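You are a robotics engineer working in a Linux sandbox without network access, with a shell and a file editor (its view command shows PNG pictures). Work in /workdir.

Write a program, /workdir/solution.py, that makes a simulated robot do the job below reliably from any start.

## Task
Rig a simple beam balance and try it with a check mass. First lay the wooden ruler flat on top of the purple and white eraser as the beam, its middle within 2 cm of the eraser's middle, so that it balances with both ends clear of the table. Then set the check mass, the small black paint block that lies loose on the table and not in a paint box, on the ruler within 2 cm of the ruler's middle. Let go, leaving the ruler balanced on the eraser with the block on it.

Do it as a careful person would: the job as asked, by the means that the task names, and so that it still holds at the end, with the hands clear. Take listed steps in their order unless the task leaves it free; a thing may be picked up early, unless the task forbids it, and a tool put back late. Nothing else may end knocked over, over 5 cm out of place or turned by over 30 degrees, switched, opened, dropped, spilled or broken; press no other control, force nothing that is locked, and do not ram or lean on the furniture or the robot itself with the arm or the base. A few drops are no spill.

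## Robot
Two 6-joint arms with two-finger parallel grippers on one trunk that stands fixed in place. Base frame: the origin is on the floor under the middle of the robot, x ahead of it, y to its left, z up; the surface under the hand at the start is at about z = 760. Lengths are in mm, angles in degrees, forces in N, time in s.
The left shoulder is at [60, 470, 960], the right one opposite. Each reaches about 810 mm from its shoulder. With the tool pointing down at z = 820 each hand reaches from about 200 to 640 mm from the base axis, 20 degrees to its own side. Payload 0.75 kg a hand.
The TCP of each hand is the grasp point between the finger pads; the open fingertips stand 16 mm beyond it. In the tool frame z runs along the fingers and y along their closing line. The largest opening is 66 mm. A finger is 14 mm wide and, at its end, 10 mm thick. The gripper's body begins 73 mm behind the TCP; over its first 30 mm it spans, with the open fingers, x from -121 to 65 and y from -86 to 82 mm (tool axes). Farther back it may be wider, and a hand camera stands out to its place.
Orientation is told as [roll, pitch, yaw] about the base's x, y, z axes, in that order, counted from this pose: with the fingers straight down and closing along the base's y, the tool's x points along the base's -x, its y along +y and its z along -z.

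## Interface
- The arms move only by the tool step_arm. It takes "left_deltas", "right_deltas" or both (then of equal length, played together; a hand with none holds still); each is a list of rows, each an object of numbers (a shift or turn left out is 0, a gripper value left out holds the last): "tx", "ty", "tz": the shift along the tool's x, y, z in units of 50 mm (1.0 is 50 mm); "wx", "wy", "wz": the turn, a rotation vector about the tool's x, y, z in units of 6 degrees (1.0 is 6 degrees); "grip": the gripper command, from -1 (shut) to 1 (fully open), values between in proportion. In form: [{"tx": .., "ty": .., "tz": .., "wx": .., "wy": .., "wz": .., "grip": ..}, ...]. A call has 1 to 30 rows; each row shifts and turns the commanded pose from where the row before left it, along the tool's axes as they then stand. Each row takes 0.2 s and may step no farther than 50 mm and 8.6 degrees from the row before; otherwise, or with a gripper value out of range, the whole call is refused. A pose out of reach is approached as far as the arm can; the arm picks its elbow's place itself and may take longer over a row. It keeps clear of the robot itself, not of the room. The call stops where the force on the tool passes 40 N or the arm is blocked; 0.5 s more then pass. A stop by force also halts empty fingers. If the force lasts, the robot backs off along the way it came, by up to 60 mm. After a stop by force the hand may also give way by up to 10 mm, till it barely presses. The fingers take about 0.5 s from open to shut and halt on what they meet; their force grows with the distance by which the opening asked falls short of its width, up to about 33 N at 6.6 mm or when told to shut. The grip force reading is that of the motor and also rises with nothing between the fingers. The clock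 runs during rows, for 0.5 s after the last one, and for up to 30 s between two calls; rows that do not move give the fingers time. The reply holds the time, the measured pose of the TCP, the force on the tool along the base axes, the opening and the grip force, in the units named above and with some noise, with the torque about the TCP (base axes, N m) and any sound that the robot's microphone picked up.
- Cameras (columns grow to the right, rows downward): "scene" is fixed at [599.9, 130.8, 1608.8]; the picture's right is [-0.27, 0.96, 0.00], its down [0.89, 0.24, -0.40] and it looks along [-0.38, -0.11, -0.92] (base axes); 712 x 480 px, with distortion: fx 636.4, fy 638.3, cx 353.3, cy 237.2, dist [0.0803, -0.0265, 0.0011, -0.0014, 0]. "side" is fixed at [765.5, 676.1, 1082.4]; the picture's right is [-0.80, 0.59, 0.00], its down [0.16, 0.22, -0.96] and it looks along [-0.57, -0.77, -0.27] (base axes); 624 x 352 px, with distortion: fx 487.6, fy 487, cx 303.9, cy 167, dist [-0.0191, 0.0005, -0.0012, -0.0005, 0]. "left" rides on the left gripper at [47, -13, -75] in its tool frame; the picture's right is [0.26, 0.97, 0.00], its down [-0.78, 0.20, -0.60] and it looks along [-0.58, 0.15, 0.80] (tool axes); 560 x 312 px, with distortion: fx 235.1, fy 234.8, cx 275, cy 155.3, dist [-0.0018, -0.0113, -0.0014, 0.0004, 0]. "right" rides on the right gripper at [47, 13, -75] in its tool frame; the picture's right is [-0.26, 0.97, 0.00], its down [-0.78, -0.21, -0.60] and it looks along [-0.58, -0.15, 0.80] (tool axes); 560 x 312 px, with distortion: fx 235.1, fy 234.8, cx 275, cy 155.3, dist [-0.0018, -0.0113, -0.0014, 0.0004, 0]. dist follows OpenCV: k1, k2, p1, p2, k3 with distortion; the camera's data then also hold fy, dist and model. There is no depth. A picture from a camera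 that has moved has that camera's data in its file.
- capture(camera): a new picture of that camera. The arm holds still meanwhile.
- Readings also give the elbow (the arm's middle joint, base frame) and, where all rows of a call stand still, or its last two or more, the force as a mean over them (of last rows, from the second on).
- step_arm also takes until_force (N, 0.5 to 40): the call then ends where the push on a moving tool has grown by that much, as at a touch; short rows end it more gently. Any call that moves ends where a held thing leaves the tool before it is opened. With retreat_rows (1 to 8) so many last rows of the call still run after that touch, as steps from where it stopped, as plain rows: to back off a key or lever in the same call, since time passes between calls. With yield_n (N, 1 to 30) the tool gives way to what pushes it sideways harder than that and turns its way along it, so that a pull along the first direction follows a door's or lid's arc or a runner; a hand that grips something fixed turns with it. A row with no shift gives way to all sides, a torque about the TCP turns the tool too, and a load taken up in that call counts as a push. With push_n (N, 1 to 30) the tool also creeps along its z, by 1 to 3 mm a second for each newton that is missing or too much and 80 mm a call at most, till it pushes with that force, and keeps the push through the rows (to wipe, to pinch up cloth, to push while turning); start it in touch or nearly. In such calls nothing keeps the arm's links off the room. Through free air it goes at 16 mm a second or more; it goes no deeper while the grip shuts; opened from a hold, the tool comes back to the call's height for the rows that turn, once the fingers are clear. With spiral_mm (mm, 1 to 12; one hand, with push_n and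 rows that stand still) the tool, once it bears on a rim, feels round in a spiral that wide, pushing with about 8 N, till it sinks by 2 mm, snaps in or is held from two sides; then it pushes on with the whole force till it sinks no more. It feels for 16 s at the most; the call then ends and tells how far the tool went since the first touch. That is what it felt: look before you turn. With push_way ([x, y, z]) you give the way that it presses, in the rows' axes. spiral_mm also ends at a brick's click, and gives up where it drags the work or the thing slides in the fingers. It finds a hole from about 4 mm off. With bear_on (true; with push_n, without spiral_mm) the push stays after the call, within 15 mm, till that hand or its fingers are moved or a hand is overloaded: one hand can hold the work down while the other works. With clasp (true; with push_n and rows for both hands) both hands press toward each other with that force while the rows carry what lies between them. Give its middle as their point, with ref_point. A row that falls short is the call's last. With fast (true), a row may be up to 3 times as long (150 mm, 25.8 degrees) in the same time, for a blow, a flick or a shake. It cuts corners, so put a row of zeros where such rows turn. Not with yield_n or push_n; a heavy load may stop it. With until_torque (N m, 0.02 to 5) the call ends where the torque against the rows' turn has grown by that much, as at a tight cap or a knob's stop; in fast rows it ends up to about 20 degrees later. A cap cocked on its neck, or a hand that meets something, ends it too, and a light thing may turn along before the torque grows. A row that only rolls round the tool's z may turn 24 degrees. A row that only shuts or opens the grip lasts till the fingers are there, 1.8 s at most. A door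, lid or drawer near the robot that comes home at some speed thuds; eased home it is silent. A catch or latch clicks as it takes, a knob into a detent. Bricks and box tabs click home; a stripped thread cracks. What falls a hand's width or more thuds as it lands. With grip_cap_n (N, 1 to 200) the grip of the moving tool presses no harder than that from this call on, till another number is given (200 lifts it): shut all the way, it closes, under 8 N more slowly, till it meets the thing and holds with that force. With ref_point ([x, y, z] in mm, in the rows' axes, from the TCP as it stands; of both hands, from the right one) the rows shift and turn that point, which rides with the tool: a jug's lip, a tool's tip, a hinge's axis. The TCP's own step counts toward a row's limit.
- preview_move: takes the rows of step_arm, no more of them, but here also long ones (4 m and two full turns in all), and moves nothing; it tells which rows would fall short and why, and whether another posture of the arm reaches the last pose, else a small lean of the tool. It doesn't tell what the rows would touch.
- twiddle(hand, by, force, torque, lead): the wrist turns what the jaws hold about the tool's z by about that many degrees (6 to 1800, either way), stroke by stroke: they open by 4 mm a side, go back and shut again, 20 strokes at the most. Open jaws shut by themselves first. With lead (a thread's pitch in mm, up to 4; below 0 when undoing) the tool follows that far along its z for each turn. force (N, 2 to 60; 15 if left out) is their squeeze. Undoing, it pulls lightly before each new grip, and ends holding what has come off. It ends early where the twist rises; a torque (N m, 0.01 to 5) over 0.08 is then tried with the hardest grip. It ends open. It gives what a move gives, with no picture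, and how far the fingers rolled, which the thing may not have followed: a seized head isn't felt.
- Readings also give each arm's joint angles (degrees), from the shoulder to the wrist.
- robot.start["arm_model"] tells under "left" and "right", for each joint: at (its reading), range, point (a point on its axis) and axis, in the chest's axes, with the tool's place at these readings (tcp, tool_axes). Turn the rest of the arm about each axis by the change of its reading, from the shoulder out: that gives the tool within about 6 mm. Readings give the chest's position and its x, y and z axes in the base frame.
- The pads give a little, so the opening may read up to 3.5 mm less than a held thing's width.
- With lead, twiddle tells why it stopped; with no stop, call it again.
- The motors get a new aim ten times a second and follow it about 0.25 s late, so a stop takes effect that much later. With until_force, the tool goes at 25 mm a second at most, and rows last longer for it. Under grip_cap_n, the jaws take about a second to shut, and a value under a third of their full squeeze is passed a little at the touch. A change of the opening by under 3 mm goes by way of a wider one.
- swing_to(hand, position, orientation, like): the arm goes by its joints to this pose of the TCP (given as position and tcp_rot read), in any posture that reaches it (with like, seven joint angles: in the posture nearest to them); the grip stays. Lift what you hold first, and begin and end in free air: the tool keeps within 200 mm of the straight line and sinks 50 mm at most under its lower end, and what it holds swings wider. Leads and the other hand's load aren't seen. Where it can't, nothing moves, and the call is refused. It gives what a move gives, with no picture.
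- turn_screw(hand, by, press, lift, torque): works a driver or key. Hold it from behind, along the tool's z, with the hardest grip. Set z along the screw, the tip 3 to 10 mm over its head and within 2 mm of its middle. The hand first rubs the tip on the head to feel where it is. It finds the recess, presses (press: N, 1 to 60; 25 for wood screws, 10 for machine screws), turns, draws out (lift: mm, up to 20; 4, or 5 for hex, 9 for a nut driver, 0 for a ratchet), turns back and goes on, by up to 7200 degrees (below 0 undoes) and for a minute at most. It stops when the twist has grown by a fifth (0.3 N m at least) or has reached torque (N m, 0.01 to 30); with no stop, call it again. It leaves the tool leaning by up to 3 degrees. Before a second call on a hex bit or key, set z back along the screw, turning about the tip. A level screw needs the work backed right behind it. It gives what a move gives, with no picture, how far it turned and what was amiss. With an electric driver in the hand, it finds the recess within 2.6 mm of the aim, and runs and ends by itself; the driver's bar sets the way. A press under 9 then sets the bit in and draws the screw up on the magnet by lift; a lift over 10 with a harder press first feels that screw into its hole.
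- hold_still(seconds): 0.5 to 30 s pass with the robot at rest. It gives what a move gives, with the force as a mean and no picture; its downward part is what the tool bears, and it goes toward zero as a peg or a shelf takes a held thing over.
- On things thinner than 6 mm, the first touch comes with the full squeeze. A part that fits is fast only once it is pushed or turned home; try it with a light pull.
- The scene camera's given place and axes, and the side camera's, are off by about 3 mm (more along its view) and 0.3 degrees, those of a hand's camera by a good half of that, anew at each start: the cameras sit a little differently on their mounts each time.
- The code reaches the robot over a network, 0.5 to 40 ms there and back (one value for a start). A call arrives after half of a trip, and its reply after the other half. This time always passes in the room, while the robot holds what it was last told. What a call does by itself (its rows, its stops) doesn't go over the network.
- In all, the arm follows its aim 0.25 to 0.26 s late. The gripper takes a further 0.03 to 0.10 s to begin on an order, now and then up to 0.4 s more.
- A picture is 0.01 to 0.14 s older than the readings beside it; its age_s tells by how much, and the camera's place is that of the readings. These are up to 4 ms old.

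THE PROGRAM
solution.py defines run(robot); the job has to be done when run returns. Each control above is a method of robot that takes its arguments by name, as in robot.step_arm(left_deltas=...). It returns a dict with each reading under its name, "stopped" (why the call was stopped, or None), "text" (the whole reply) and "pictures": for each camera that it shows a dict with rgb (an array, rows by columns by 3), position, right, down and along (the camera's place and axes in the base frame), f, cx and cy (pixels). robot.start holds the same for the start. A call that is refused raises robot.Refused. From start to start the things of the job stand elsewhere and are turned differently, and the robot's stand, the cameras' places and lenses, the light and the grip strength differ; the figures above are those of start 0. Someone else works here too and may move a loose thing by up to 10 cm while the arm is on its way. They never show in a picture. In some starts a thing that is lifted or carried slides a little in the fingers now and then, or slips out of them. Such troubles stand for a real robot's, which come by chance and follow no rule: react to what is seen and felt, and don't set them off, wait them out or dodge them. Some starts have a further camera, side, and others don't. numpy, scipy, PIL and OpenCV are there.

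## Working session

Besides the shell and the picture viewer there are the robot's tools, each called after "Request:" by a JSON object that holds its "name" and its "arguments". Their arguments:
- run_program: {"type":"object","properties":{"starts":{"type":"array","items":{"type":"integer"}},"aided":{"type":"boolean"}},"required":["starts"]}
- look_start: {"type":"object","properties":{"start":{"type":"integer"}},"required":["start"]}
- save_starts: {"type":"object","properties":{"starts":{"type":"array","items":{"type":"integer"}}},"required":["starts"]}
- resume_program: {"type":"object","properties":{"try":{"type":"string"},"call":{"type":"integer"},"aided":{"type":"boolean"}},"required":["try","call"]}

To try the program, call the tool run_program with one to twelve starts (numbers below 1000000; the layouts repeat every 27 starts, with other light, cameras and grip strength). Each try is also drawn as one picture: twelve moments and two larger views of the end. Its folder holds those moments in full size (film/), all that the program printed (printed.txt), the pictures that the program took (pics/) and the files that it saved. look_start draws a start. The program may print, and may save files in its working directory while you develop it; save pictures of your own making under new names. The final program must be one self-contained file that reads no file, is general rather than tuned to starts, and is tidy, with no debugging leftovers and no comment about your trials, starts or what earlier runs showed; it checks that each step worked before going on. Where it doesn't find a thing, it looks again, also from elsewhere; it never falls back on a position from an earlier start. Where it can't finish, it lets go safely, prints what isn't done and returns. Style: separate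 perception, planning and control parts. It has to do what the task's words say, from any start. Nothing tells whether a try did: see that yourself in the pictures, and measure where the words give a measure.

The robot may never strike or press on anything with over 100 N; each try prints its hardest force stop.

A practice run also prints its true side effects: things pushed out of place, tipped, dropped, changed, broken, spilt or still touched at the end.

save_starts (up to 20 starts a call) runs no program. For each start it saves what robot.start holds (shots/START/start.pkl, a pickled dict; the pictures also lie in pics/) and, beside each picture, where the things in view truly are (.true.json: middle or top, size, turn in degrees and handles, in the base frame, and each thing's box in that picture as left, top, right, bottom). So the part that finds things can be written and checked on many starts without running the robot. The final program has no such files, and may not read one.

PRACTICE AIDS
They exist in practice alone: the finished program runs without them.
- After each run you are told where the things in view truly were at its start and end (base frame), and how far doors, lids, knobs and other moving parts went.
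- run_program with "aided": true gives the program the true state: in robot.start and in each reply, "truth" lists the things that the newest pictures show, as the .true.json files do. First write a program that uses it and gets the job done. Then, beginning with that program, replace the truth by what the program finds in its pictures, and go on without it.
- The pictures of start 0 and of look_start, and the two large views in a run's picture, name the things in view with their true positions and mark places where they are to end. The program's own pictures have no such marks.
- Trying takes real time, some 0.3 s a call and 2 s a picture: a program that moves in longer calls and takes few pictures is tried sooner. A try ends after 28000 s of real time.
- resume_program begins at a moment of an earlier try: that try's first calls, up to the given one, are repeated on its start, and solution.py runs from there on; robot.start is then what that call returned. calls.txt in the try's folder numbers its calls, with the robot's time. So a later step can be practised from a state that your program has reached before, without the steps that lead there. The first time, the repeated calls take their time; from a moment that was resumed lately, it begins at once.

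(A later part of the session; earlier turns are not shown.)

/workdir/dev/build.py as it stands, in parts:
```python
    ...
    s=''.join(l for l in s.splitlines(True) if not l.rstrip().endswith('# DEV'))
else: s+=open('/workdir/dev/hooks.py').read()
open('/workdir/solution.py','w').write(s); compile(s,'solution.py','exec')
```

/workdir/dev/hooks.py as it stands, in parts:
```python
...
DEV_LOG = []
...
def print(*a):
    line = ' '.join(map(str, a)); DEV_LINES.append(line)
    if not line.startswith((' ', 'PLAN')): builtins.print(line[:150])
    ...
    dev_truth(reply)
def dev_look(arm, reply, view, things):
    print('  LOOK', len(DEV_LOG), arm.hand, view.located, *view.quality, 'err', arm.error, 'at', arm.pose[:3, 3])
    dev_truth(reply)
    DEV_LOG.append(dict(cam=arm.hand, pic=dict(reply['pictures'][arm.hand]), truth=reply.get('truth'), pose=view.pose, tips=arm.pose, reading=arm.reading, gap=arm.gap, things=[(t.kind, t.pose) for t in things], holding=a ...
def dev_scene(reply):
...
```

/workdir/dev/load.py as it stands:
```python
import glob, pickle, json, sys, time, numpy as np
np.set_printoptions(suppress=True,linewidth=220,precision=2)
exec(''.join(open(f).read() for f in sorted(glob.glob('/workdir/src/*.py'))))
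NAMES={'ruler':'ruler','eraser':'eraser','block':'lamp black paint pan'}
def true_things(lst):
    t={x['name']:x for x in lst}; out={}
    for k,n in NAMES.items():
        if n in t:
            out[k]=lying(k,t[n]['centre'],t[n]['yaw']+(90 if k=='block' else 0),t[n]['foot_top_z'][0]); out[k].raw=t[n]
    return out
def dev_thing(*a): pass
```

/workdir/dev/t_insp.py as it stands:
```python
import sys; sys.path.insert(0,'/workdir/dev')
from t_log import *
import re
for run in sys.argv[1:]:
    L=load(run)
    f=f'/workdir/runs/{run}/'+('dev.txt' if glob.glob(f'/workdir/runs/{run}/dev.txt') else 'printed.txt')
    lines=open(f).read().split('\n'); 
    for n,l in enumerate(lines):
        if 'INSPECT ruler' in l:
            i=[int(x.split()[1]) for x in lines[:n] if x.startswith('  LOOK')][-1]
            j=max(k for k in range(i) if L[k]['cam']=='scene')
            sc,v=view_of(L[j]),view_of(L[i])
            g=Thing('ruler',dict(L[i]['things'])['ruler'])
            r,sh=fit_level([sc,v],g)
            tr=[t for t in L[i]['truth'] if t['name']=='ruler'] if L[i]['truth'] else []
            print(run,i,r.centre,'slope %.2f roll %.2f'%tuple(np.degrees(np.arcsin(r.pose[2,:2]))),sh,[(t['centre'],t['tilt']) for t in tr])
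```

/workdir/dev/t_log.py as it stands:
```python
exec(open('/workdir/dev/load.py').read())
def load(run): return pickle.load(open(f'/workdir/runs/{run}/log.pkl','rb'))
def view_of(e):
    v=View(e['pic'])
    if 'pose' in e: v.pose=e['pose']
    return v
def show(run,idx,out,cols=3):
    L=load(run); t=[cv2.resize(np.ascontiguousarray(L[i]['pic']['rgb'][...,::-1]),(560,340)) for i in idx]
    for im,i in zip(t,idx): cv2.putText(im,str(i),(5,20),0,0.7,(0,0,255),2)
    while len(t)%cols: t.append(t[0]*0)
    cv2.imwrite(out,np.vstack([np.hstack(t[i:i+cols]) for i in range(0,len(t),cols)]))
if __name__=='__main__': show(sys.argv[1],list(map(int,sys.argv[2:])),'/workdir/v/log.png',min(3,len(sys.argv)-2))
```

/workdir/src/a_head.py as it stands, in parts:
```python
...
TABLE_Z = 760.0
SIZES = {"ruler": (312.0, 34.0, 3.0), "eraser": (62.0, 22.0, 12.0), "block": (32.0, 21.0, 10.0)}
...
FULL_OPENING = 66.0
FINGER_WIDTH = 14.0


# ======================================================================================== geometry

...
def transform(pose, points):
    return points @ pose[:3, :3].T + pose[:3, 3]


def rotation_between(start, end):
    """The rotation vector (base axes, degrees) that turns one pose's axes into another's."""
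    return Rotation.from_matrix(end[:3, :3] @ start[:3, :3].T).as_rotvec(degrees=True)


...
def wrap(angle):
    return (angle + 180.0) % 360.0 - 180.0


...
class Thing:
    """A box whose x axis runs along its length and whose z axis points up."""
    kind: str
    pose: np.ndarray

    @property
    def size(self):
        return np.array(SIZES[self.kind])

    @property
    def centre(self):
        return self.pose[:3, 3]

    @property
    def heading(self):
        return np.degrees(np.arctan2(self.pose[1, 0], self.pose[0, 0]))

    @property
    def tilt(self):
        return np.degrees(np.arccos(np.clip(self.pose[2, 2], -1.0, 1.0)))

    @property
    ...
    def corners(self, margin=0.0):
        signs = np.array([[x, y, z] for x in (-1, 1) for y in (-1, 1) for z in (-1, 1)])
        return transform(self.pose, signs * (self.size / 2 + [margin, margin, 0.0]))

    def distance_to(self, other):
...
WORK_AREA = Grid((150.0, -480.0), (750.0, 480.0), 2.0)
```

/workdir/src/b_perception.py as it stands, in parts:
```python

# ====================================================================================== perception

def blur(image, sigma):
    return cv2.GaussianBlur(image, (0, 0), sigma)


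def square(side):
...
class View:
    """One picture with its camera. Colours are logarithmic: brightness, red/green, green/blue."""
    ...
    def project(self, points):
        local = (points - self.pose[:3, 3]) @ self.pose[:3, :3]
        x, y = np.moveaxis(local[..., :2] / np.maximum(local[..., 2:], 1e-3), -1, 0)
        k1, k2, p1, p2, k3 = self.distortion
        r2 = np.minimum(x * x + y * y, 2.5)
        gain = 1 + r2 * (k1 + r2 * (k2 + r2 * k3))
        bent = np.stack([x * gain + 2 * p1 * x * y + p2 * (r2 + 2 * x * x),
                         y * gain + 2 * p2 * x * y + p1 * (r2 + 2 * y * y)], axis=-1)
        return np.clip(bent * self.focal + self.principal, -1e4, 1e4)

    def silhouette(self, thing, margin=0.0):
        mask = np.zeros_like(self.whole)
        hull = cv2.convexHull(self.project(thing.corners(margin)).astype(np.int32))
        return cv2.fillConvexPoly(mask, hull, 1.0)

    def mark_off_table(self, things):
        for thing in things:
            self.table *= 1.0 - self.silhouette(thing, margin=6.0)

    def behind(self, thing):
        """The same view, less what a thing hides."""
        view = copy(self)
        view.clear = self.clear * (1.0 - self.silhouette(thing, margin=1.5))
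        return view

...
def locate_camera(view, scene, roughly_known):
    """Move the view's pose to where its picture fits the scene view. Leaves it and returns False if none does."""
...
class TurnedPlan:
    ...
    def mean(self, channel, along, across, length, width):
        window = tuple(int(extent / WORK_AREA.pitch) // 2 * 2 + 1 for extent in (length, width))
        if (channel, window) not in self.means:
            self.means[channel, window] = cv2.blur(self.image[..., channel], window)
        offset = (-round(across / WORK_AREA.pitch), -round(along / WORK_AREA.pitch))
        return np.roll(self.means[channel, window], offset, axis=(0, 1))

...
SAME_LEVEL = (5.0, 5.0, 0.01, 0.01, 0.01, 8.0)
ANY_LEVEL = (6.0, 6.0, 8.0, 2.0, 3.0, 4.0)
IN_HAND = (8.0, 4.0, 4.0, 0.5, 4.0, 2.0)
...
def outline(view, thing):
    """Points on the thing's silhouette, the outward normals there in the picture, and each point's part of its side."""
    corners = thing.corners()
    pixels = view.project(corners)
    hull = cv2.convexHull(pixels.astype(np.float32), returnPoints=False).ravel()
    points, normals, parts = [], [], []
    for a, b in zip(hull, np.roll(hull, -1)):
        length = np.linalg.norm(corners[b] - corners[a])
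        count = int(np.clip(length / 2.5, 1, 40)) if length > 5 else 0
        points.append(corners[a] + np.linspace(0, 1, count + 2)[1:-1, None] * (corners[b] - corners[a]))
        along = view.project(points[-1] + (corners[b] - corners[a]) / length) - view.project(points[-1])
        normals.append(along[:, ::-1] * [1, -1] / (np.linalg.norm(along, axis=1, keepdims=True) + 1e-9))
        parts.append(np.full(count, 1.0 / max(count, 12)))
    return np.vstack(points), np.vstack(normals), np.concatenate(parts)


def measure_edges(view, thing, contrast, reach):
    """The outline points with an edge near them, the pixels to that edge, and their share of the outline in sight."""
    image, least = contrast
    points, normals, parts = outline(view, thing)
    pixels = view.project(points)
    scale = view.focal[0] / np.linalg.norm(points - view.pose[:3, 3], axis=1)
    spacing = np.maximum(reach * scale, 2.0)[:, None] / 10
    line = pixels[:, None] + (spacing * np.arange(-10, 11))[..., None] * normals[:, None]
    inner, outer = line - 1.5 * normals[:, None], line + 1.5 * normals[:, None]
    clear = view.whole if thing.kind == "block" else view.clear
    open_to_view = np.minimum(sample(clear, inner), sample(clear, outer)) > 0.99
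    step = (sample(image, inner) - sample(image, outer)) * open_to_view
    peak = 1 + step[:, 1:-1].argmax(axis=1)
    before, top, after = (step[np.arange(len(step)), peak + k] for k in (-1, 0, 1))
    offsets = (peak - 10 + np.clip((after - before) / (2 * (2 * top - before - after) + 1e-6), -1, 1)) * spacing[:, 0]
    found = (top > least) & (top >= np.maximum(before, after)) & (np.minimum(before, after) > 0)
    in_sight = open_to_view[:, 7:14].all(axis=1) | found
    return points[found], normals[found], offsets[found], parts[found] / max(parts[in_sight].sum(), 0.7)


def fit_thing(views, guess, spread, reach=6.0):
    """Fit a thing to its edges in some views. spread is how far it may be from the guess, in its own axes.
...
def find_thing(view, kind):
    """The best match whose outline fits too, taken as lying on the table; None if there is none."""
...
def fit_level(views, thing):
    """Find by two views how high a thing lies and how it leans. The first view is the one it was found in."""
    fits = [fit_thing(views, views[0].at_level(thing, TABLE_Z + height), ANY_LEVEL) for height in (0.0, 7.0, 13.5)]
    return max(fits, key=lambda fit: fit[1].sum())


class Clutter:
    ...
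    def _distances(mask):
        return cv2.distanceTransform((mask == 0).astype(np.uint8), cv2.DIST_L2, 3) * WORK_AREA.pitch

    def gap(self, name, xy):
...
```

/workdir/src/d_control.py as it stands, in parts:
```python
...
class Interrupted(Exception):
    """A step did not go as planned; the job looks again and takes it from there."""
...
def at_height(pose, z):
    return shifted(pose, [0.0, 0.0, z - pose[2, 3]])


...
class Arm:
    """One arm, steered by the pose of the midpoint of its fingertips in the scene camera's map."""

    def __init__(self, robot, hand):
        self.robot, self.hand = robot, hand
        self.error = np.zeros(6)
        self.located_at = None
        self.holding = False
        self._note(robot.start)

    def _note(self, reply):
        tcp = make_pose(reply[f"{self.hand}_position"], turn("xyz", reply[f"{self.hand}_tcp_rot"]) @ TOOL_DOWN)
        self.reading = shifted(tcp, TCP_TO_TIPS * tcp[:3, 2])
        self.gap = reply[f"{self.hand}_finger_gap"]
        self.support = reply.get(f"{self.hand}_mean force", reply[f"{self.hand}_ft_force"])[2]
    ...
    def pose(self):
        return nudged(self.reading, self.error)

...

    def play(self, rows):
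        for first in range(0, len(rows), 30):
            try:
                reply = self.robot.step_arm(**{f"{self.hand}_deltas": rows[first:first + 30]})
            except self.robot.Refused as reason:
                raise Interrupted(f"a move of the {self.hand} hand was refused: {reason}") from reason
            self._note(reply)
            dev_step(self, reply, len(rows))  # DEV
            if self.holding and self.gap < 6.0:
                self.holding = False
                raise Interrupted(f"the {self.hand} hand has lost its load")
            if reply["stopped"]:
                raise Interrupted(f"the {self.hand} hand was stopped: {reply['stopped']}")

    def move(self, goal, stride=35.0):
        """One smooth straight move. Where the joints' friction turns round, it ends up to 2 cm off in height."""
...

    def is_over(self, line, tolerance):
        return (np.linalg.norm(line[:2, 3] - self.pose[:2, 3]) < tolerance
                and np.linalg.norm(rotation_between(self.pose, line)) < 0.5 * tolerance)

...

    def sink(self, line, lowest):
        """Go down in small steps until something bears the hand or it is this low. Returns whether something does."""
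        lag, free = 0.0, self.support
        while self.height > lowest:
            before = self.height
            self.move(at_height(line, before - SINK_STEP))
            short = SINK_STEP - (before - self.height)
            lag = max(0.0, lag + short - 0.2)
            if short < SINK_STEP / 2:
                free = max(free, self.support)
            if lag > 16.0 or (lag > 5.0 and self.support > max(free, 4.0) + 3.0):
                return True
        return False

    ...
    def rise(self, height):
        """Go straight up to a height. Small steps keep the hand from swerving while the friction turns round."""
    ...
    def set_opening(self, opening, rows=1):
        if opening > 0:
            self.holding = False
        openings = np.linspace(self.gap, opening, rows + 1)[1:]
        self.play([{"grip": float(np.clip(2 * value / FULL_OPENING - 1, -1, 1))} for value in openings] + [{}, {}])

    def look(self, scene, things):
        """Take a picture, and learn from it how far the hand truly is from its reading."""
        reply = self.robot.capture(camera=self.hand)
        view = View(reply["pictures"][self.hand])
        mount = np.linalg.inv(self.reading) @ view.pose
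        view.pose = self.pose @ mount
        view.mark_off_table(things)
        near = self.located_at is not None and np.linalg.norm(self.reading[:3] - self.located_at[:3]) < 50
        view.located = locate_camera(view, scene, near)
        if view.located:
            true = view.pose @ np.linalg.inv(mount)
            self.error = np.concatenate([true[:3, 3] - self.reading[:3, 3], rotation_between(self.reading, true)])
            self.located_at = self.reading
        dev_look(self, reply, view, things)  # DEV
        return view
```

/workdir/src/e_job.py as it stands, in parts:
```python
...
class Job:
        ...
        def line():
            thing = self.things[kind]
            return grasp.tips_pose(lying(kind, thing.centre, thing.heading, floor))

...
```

```bash
cd /workdir && cp -r src src_v1 && python3 - <<'EOF'
import re
def sub(path, old, new):
    s=open(path).read(); assert s.count(old)==1,(path,old,s.count(old)); open(path,'w').write(s.replace(old,new))

A='src/a_head.py'; B='src/b_perception.py'; D='src/d_control.py'; E='src/e_job.py'
sub(A,'''FINGER_WIDTH = 14.0
''','''FINGER_WIDTH = 14.0
BOX_CORNERS = np.array([[x, y, z] for x in (-1, 1) for y in (-1, 1) for z in (-1, 1)])
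BOX_EDGES = [(corner, corner | bit) for bit in (1, 2, 4) for corner in range(8) if not corner & bit]
''')
sub(A,'''        signs = np.array([[x, y, z] for x in (-1, 1) for y in (-1, 1) for z in (-1, 1)])
        return transform(self.pose, signs * (self.size / 2 + [margin, margin, 0.0]))
''','''        return transform(self.pose, BOX_CORNERS * (self.size / 2 + [margin, margin, 0.0]))
''')
sub(B,'''# ====================================================================================== perception

''','''# ====================================================================================== perception

OUT_OF_VIEW = -1e4


''')
sub(B,'''        r2 = np.minimum(x * x + y * y, 2.5)
        gain = 1 + r2 * (k1 + r2 * (k2 + r2 * k3))
''','''        r2 = x * x + y * y
        gain = 1 + r2 * (k1 + r2 * (k2 + r2 * k3))
''')
sub(B,'''        return np.clip(bent * self.focal + self.principal, -1e4, 1e4)

    def silhouette(self, thing, margin=0.0):
        mask = np.zeros_like(self.whole)
        hull = cv2.convexHull(self.project(thing.corners(margin)).astype(np.int32))
        return cv2.fillConvexPoly(mask, hull, 1.0)
''','''        return np.where(r2[..., None] < 2.5, bent * self.focal + self.principal, OUT_OF_VIEW)

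    def silhouette(self, thing, margin=0.0):
        corners, mask = thing.corners(margin), np.zeros_like(self.whole)
        pixels = self.project(np.vstack([np.linspace(corners[a], corners[b], 80) for a, b in BOX_EDGES]))
        pixels = np.rint(pixels[pixels[:, 0] > OUT_OF_VIEW]).astype(np.int32)
        return cv2.fillConvexPoly(mask, cv2.convexHull(pixels), 1.0) if len(pixels) else mask
''')
s=open(B).read()
a=s.index('    corners = thing.corners()\n    pixels = view.project(corners)'); b=s.index('def measure_edges')
s=s[:a]+'''    corners = thing.corners()
    rays = corners - view.pose[:3, 3]
    points, normals, parts = [], [], []
    for a, b in BOX_EDGES:
        length = np.linalg.norm(corners[b] - corners[a])
        plane = np.cross(rays[a], rays[b])
        sides = rays @ plane / np.linalg.norm(plane)
        if length > 5.0 and min(sides.max(), -sides.min()) < 1e-6:
            count = int(min(length / 2.5, 40))
            outward = -sides.mean() * (plane @ view.pose[:3, :2])
            points.append(np.linspace(corners[a], corners[b], count + 2)[1:-1])
            normals.append(np.tile(outward / np.linalg.norm(outward), (count, 1)))
            parts.append(np.full(count, 1.0 / max(count, 12)))
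    return np.vstack(points), np.vstack(normals), np.concatenate(parts)


'''+s[b:]
open(B,'w').write(s)
sub(B,'ANY_LEVEL = (6.0, 6.0, 8.0, 2.0, 3.0, 4.0)','ANY_LEVEL = (6.0, 6.0, 8.0, 0.1, 3.0, 4.0)')
sub(B,'''        return cv2.distanceTransform((mask == 0).astype(np.uint8), cv2.DIST_L2, 3) * WORK_AREA.pitch
''','''        cells = cv2.distanceTransform((mask == 0).astype(np.uint8), cv2.DIST_L2, 3)
        return np.minimum(cells, max(mask.shape)) * WORK_AREA.pitch
''')
EOF
python3 dev/t_insp.py 006_start0 006_start1 006_start4 006_start10
```

```text
006_start0 13 [409.23 187.43 762.16] slope -0.11 roll 0.04 [1. 1.] [([410.0, 182.0, 761.0], 0)]
006_start0 32 [475.74  79.11 772.98] slope 0.02 roll 0.00 [1. 1.] [([476.0, 74.0, 773.0], 0)]
006_start0 37 [475.75  79.07 772.95] slope 0.04 roll 0.01 [1. 1.] [([476.0, 74.0, 773.0], 0)]
006_start0 46 [475.68  79.15 772.83] slope -0.01 roll 0.00 [1. 1.] [([476.0, 74.0, 773.0], 0)]
006_start0 55 [475.77  79.1  772.92] slope 0.04 roll 0.00 [1.   0.89] [([476.0, 74.0, 773.0], 0)]
006_start1 12 [433.55  24.68 772.3 ] slope -0.24 roll 0.01 [1.   0.95] [([432.0, 21.0, 773.0], 0)]
006_start1 32 [433.24  23.92 771.74] slope -0.01 roll 0.01 [1.  0.9] [([432.0, 20.0, 773.0], 0)]
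006_start1 48 [438.22  19.78 771.61] slope 0.04 roll 0.00 [0.99 0.93] [([437.0, 15.0, 773.0], 0)]
006_start1 64 [440.75  17.89 771.7 ] slope 0.05 roll 0.00 [0.99 0.9 ] [([439.0, 14.0, 773.0], 0)]
006_start1 80 [442.96  15.05 771.64] slope 0.13 roll 0.00 [1.   0.87] [([441.0, 11.0, 773.0], 0)]
006_start1 104 [445.98  15.02 771.73] slope 0.02 roll 0.01 [0.99 0.91] [([445.0, 11.0, 773.0], 0)]
006_start1 128 [449.94  15.44 771.75] slope 0.05 roll 0.00 [1.   0.84] [([449.0, 11.0, 773.0], 0)]
006_start1 144 [453.71  14.16 771.79] slope -0.11 roll 0.01 [1.   0.88] [([452.0, 10.0, 773.0], 0)]
006_start1 181 [436.27  20.38 773.26] slope 0.22 roll 0.00 [0.99 1.  ] [([435.0, 17.0, 773.0], 0)]
006_start1 190 [436.23  20.27 773.49] slope 0.24 roll 0.00 [0.99 0.86] [([435.0, 17.0, 773.0], 0)]
006_start4 15 [476.69  36.71 773.18] slope -0.61 roll -0.00 [0.91 0.93] [([469.0, 37.0, 773.0], 0)]
006_start4 24 [476.45  36.58 773.58] slope -0.40 roll 0.00 [0.9  0.82] [([469.0, 37.0, 773.0], 0)]
006_start10 12 [280.23 117.57 772.04] slope 0.17 roll 0.01 [1. 1.] [([285.0, 113.0, 773.0], 0)]
006_start10 21 [276.31 114.49 772.42] slope 0.06 roll 0.01 [1.   0.99] [([281.0, 110.0, 773.0], 0)]
006_start10 30 [276.33 114.45 772.01] slope 0.09 roll 0.01 [1.   0.99] [([281.0, 110.0, 773.0], 0)]
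006_start10 54 [276.56 111.03 772.23] slope 0.17 roll 0.01 [1.   0.99] [([282.0, 106.0, 773.0], 0)]
006_start10 63 [276.56 111.11 772.28] slope 0.18 roll 0.01 [1.   0.99] [([282.0, 106.0, 773.0], 0)]
```

```bash
cd /workdir && grep -n "LOOK.*False" runs/006*/printed.txt | cut -c1-170; grep -c LOOK runs/006*/printed.txt
```

```text
runs/006_start0/printed.txt:202:  LOOK 27 left False (np.float64(0.27), np.float64(1.44), 2) err [-1.6  3.1 -0.7  0.8 -1.8 -3.0] at [477.2  78.3 803.1]
runs/006_start1/printed.txt:153:  LOOK 19 left False (np.float64(0.4), np.float64(0.21), 2) err [ 5.2 10.5 -2.8  5.0 -0.9 -6.1] at [357.3 179.6 791.4]
runs/006_start1/printed.txt:349:  LOOK 39 left False (np.float64(0.43), np.float64(0.23), 2) err [ 5.1 10.5 -2.8  5.0 -0.9 -6.1] at [359.3 177.5 791.7]
runs/006_start1/printed.txt:491:  LOOK 55 left False (np.float64(0.33), np.float64(0.28), 2) err [ 4.9 10.1 -2.8  5.0 -1.0 -6.0] at [357.5 178.4 789.6]
runs/006_start1/printed.txt:630:  LOOK 71 left False (np.float64(0.44), np.float64(0.22), 2) err [ 5.0 10.4 -2.8  5.1 -1.0 -5.9] at [356.8 177.7 789.3]
runs/006_start1/printed.txt:1378:  LOOK 153 right False (np.float64(0.24), np.float64(1.11), 2) err [ 5.2 -4.6 -3.1 -1.1  2.7 -1.9] at [340.7  38.9 761.8]
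runs/006_start0/printed.txt:31
runs/006_start1/printed.txt:95
runs/006_start10/printed.txt:36
runs/006_start4/printed.txt:13
```

```bash
cd /workdir && cat > dev/t_loc.py <<'EOF'
import sys; sys.path.insert(0,'/workdir/dev')
from t_log import *
run=sys.argv[1]; L=load(run)
idx=list(map(int,sys.argv[2:])) or [i for i,e in enumerate(L) if e['cam']!='scene']
for i in idx:
    e=L[i]; things=[Thing(k,p) for k,p in e['things']]
    # the survey's scene picture: the last one before which nothing was held/near
    f=f'/workdir/runs/{run}/'+('dev.txt' if glob.glob(f'/workdir/runs/{run}/dev.txt') else 'printed.txt')
    lines=open(f).read().split('\n'); js=[]
    for n,l in enumerate(lines):
        if l.startswith('  SCENE'):
            nxt=[x for x in lines[n+1:n+6] if 'TRUE' not in x][0]
            if 'FIND' in nxt: js.append(int(l.split()[1]))
    j=max(k for k in js if k<i); sc=view_of(L[j])
    found=[t for t in (find_thing(sc,k) for k in SIZES) if t is not None]; sc.mark_off_table(found)
    v=view_of(e); v.mark_off_table(things); p=v.pose
    ok=locate_camera(v,sc,False)
    print(run,i,ok,[float(x) for x in v.quality],v.pose[:3,3]-p[:3,3],rotation_between(p,v.pose))
EOF
python3 dev/t_loc.py 006_start0 27; python3 dev/t_loc.py 006_start1 19 39 55 71 153; python3 dev/t_log.py 006_start1 19 153 152
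```

```text
006_start0 27 True [0.99, 0.16, 2.0] [-1.3  -1.54  0.37] [ 0.32 -0.13  0.45]
006_start1 19 True [0.72, 0.18, 2.0] [-0.77 -0.19  1.46] [-0.5   1.08 -1.39]
006_start1 39 True [0.76, 0.19, 2.0] [-0.61 -0.33  1.35] [-0.51  1.13 -1.36]
006_start1 55 True [0.65, 0.22, 2.0] [-0.69  0.43  1.99] [-0.75  1.3  -1.49]
006_start1 71 True [0.76, 0.18, 2.0] [-0.83  0.28  1.51] [-0.67  1.14 -1.6 ]
006_start1 153 False [0.44, 0.83, 2.0] [0. 0. 0.] [0. 0. 0.]
```

View /workdir/v/log.png

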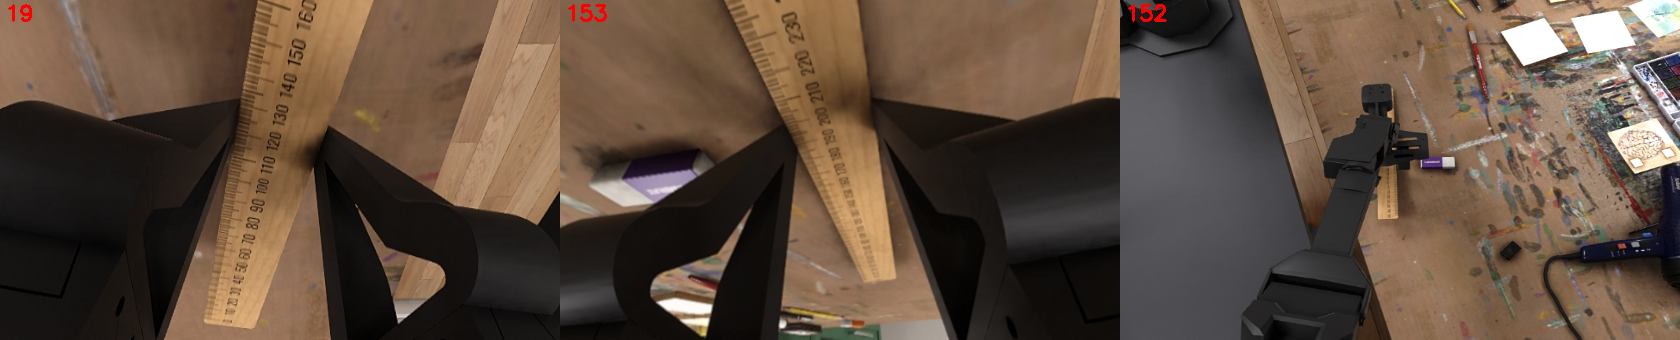

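```bash
cd /workdir && python3 - <<'EOF'
def sub(path, old, new):
    s=open(path).read(); assert s.count(old)==1,(path,old,s.count(old)); open(path,'w').write(s.replace(old,new))
def between(path, start, end, new):
    s=open(path).read(); a=s.index(start); b=s.index(end,a) if end else len(s); open(path,'w').write(s[:a]+new+s[b:])
A='src/a_head.py'; B='src/b_perception.py'; D='src/d_control.py'; E='src/e_job.py'

sub(D,'''        self.located_at = None
        self.holding = False
''','''        self.located_at = None
        self.table_z = TABLE_Z
        self.load = None
''')
sub(D,'''    """One arm, steered by the pose of the midpoint of its fingertips in the scene camera's map."""
''','''    """One arm, steered by the pose of the midpoint of its fingertips in the scene camera's map.

    error is how far that pose is from its reading, table_z the height at which the fingertips last
    met the table, and load what the hand holds, in the fingertips' frame.
    """
''')
sub(D,'''    def play(self, rows):
''','''    @property
    def carried(self):
        return replace(self.load, pose=self.pose @ self.load.pose)

    def note_load(self, thing):
        self.load = replace(thing, pose=np.linalg.inv(self.pose) @ thing.pose)

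    def play(self, rows):
''')
sub(D,'''            if self.holding and self.gap < 6.0:
                self.holding = False
''','''            if self.load is not None and self.gap < 6.0:
                self.load = None
''')
between(D,'    def is_over(self','    def sink(','''    def distance_from(self, line):
        """How far the hand is off the vertical through a pose; a degree of turn counts as 2 mm."""
        return max(np.linalg.norm(line[:2, 3] - self.pose[:2, 3]), 2 * np.linalg.norm(rotation_between(self.pose, line)))

    def approach(self, line, height):
        """Come down to a height on the vertical through a pose, keeping higher while still beside it."""
        for _ in range(6):
            beside = self.distance_from(line)
            if self.height < height + 3.0 and beside < 2.5:
                return
            self.move(at_height(line, np.clip(self.height, height - 4.0, height + min(beside, 15.0))), stride=20.0)
        if self.height > height + 10.0 or self.distance_from(line) > 6.0:
            raise Interrupted(f"the {self.hand} hand cannot get where it should")

''')
sub(D,'''        if opening > 0:
            self.holding = False
''','''        if opening > 0:
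            self.load = None
''')
between(D,'    def look(self',None,'''    def look(self, scene, things):
        """Take a picture, and learn from it how far the hand truly is from its reading.

        Where the picture shows too few stains and the last lesson is from elsewhere, look again from higher up.
        """
        for attempt in range(4):
            if attempt:
                self.rise(self.height + 35.0)
            reply = self.robot.capture(camera=self.hand)
            view = View(reply["pictures"][self.hand])
            mount = np.linalg.inv(self.reading) @ view.pose
            view.pose = self.pose @ mount
            view.mark_off_table([*things] + ([] if self.load is None else [self.carried]))
            near = self.located_at is not None and self.distance_from(self.located_at) < 30.0
            located = locate_camera(view, scene, near)
            if located:
                true = self.located_at = view.pose @ np.linalg.inv(mount)
                self.error = np.concatenate([true[:3, 3] - self.reading[:3, 3], rotation_between(self.reading, true)])
            dev_look(self, reply, view, things, located)  # DEV
            if located or near:
                return view
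        raise Interrupted(f"the {self.hand} hand's camera does not find its place")
''')
sub('dev/hooks.py','''def dev_look(arm, reply, view, things):
    print('  LOOK', len(DEV_LOG), arm.hand, view.located, *view.quality,''','''def dev_look(arm, reply, view, things, located):
    things = [*things] + ([] if arm.load is None else [arm.carried])
    print('  LOOK', len(DEV_LOG), arm.hand, located, *map(float, view.quality),''')
sub('dev/hooks.py','holding=arm.holding','holding=arm.load is not None')
EOF
sed -n '/def look_from/,/def inspect/p' src/e_job.py | head -5
```

```text
    def look_from(self, hand, pose):
        """Bring a hand to a pose, with the other one out of its way, and take a located picture there."""
        for other in HANDS:
            if other != hand:
                self.arms[other].park()
```

```bash
cd /workdir && cat > dev/t_insp2.py <<'EOF'
import sys; sys.path.insert(0,'/workdir/dev')
from t_log import *
ims=[]
for run in sys.argv[1:]:
    L=load(run)
    f=f'/workdir/runs/{run}/'+('dev.txt' if glob.glob(f'/workdir/runs/{run}/dev.txt') else 'printed.txt')
    lines=open(f).read().split('\n'); 
    for n,l in enumerate(lines):
        if 'INSPECT ruler' in l:
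            i=[int(x.split()[1]) for x in lines[:n] if x.startswith('  LOOK')][-1]
            j=max(k for k in range(i) if L[k]['cam']=='scene')
            sc,v=view_of(L[j]),view_of(L[i])
            T=dict(L[i]['things'])
            g=Thing('ruler',T['ruler'])
            r,sh=fit_level([sc,v],g)
            if 'eraser' not in T: continue
            e0=Thing('eraser',T['eraser'])
            e,sh=fit_thing([sc.behind(r),v.behind(r)],e0,SAME_LEVEL)
            tr=[x for x in lines[:n] if 'TRUE eraser' in x]
            print(run,i,e.centre[:2]-e0.centre[:2],'%.1f'%(e.heading-e0.heading),sh,'cross %.0f'%(wrap(2*(r.heading-e.heading))/2),tr[0][17:],tr[-1][17:])
            im=np.ascontiguousarray(L[i]['pic']['rgb'][...,::-1]); c=v.project(e.centre).astype(int)
            im=cv2.resize(im,None,fx=3,fy=3,interpolation=cv2.INTER_CUBIC)
            for p in v.project(outline(v,e)[0]): cv2.circle(im,tuple((p*3+1).astype(int)),1,(0,255,0),-1)
            ims.append(cv2.getRectSubPix(im,(330,200),(float(c[0]*3),float(c[1]*3))))
while len(ims)%5: ims.append(ims[0]*0)
cv2.imwrite('/workdir/v/log.png',np.vstack([np.hstack(ims[i:i+5]) for i in range(0,len(ims),5)]))
EOF
python3 dev/t_insp2.py 006_start0 006_start1 006_start4 006_start10
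```

```text
006_start0 13 [ 0.13 -0.29] 0.1 [1.   0.92] cross -19  [475.0, 76.0, 766.0] -59.0 0  [475.0, 76.0, 766.0] -60.0 0
006_start0 32 [0. 0.] 0.0 [0. 0.] cross 10  [475.0, 76.0, 766.0] -59.0 0  [475.0, 76.0, 766.0] -60.0 0
006_start0 37 [0.57 0.35] 0.8 [0.   0.06] cross 9  [475.0, 76.0, 766.0] -59.0 0  [475.0, 76.0, 766.0] -60.0 0
006_start0 46 [0. 0.] 0.0 [0. 0.] cross 10  [475.0, 76.0, 766.0] -59.0 0  [475.0, 76.0, 766.0] -60.0 0
006_start0 55 [0. 0.] 0.0 [0. 0.] cross 9  [475.0, 76.0, 766.0] -59.0 0  [475.0, 76.0, 766.0] -60.0 0
006_start1 12 [-0.02 -0.67] 3.0 [1. 1.] cross 82  [431.0, 17.0, 766.0] -17.0 0  [431.0, 17.0, 766.0] -17.0 0
006_start1 32 [ 0.05 -1.42] 3.6 [0.94 1.  ] cross 82  [431.0, 17.0, 766.0] -17.0 0  [431.0, 17.0, 766.0] -17.0 0
006_start1 48 [ 0.97 -1.02] 5.3 [0.91 0.84] cross 77  [431.0, 17.0, 766.0] -17.0 0  [431.0, 17.0, 766.0] -17.0 0
006_start1 64 [ 2.12 -1.29] 5.3 [0.98 1.  ] cross 76  [431.0, 17.0, 766.0] -17.0 0  [433.0, 16.0, 766.0] -17.0 0
006_start1 80 [ 3.8  -2.46] 5.0 [0.86 1.  ] cross 73  [431.0, 17.0, 766.0] -17.0 0  [434.0, 16.0, 766.0] -18.0 0
006_start1 104 [ 3.73 -2.34] 5.5 [0.94 1.  ] cross 75  [431.0, 17.0, 766.0] -17.0 0  [434.0, 16.0, 766.0] -18.0 0
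006_start1 128 [ 3.51 -2.44] 5.3 [0.94 1.  ] cross 77  [431.0, 17.0, 766.0] -17.0 0  [434.0, 16.0, 766.0] -18.0 0
006_start1 144 [ 4.11 -3.36] 4.6 [0.92 1.  ] cross 79  [431.0, 17.0, 766.0] -17.0 0  [435.0, 15.0, 766.0] -17.0 0
006_start1 181 [0.08 0.76] -1.0 [0.36 0.  ] cross -24  [431.0, 17.0, 766.0] -17.0 0  [435.0, 15.0, 766.0] -18.0 0
006_start1 190 [0.08 0.78] -1.0 [0.36 0.  ] cross -24  [431.0, 17.0, 766.0] -17.0 0  [435.0, 15.0, 766.0] -18.0 0
006_start4 15 [-0.83 -0.28] 0.9 [1. 1.] cross 79  [467.0, 38.0, 766.0] -138.0 0  [467.0, 38.0, 766.0] -138.0 0
006_start4 24 [ 0.18 -0.54] -0.6 [0.92 0.74] cross 80  [467.0, 38.0, 766.0] -138.0 0  [467.0, 38.0, 766.0] -138.0 0
006_start10 12 [3.57 1.56] 358.7 [1. 1.] cross -74  [288.0, 111.0, 766.0] -179.0 0  [292.0, 113.0, 766.0] -178.0 0
006_start10 21 [3.32 0.4 ] 1.2 [1. 1.] cross -76  [288.0, 111.0, 766.0] -179.0 0  [292.0, 112.0, 766.0] -178.0 0
006_start10 30 [3.41 0.14] 1.0 [0.8 1. ] cross -76  [288.0, 111.0, 766.0] -179.0 0  [292.0, 112.0, 766.0] -178.0 0
006_start10 54 [ 4.5  -1.45] 0.5 [0.93 1.  ] cross -76  [288.0, 111.0, 766.0] -179.0 0  [293.0, 110.0, 766.0] -178.0 0
006_start10 63 [ 4.71 -1.46] 0.5 [0.81 1.  ] cross -76  [288.0, 111.0, 766.0] -179.0 0  [293.0, 110.0, 766.0] -178.0 0
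```

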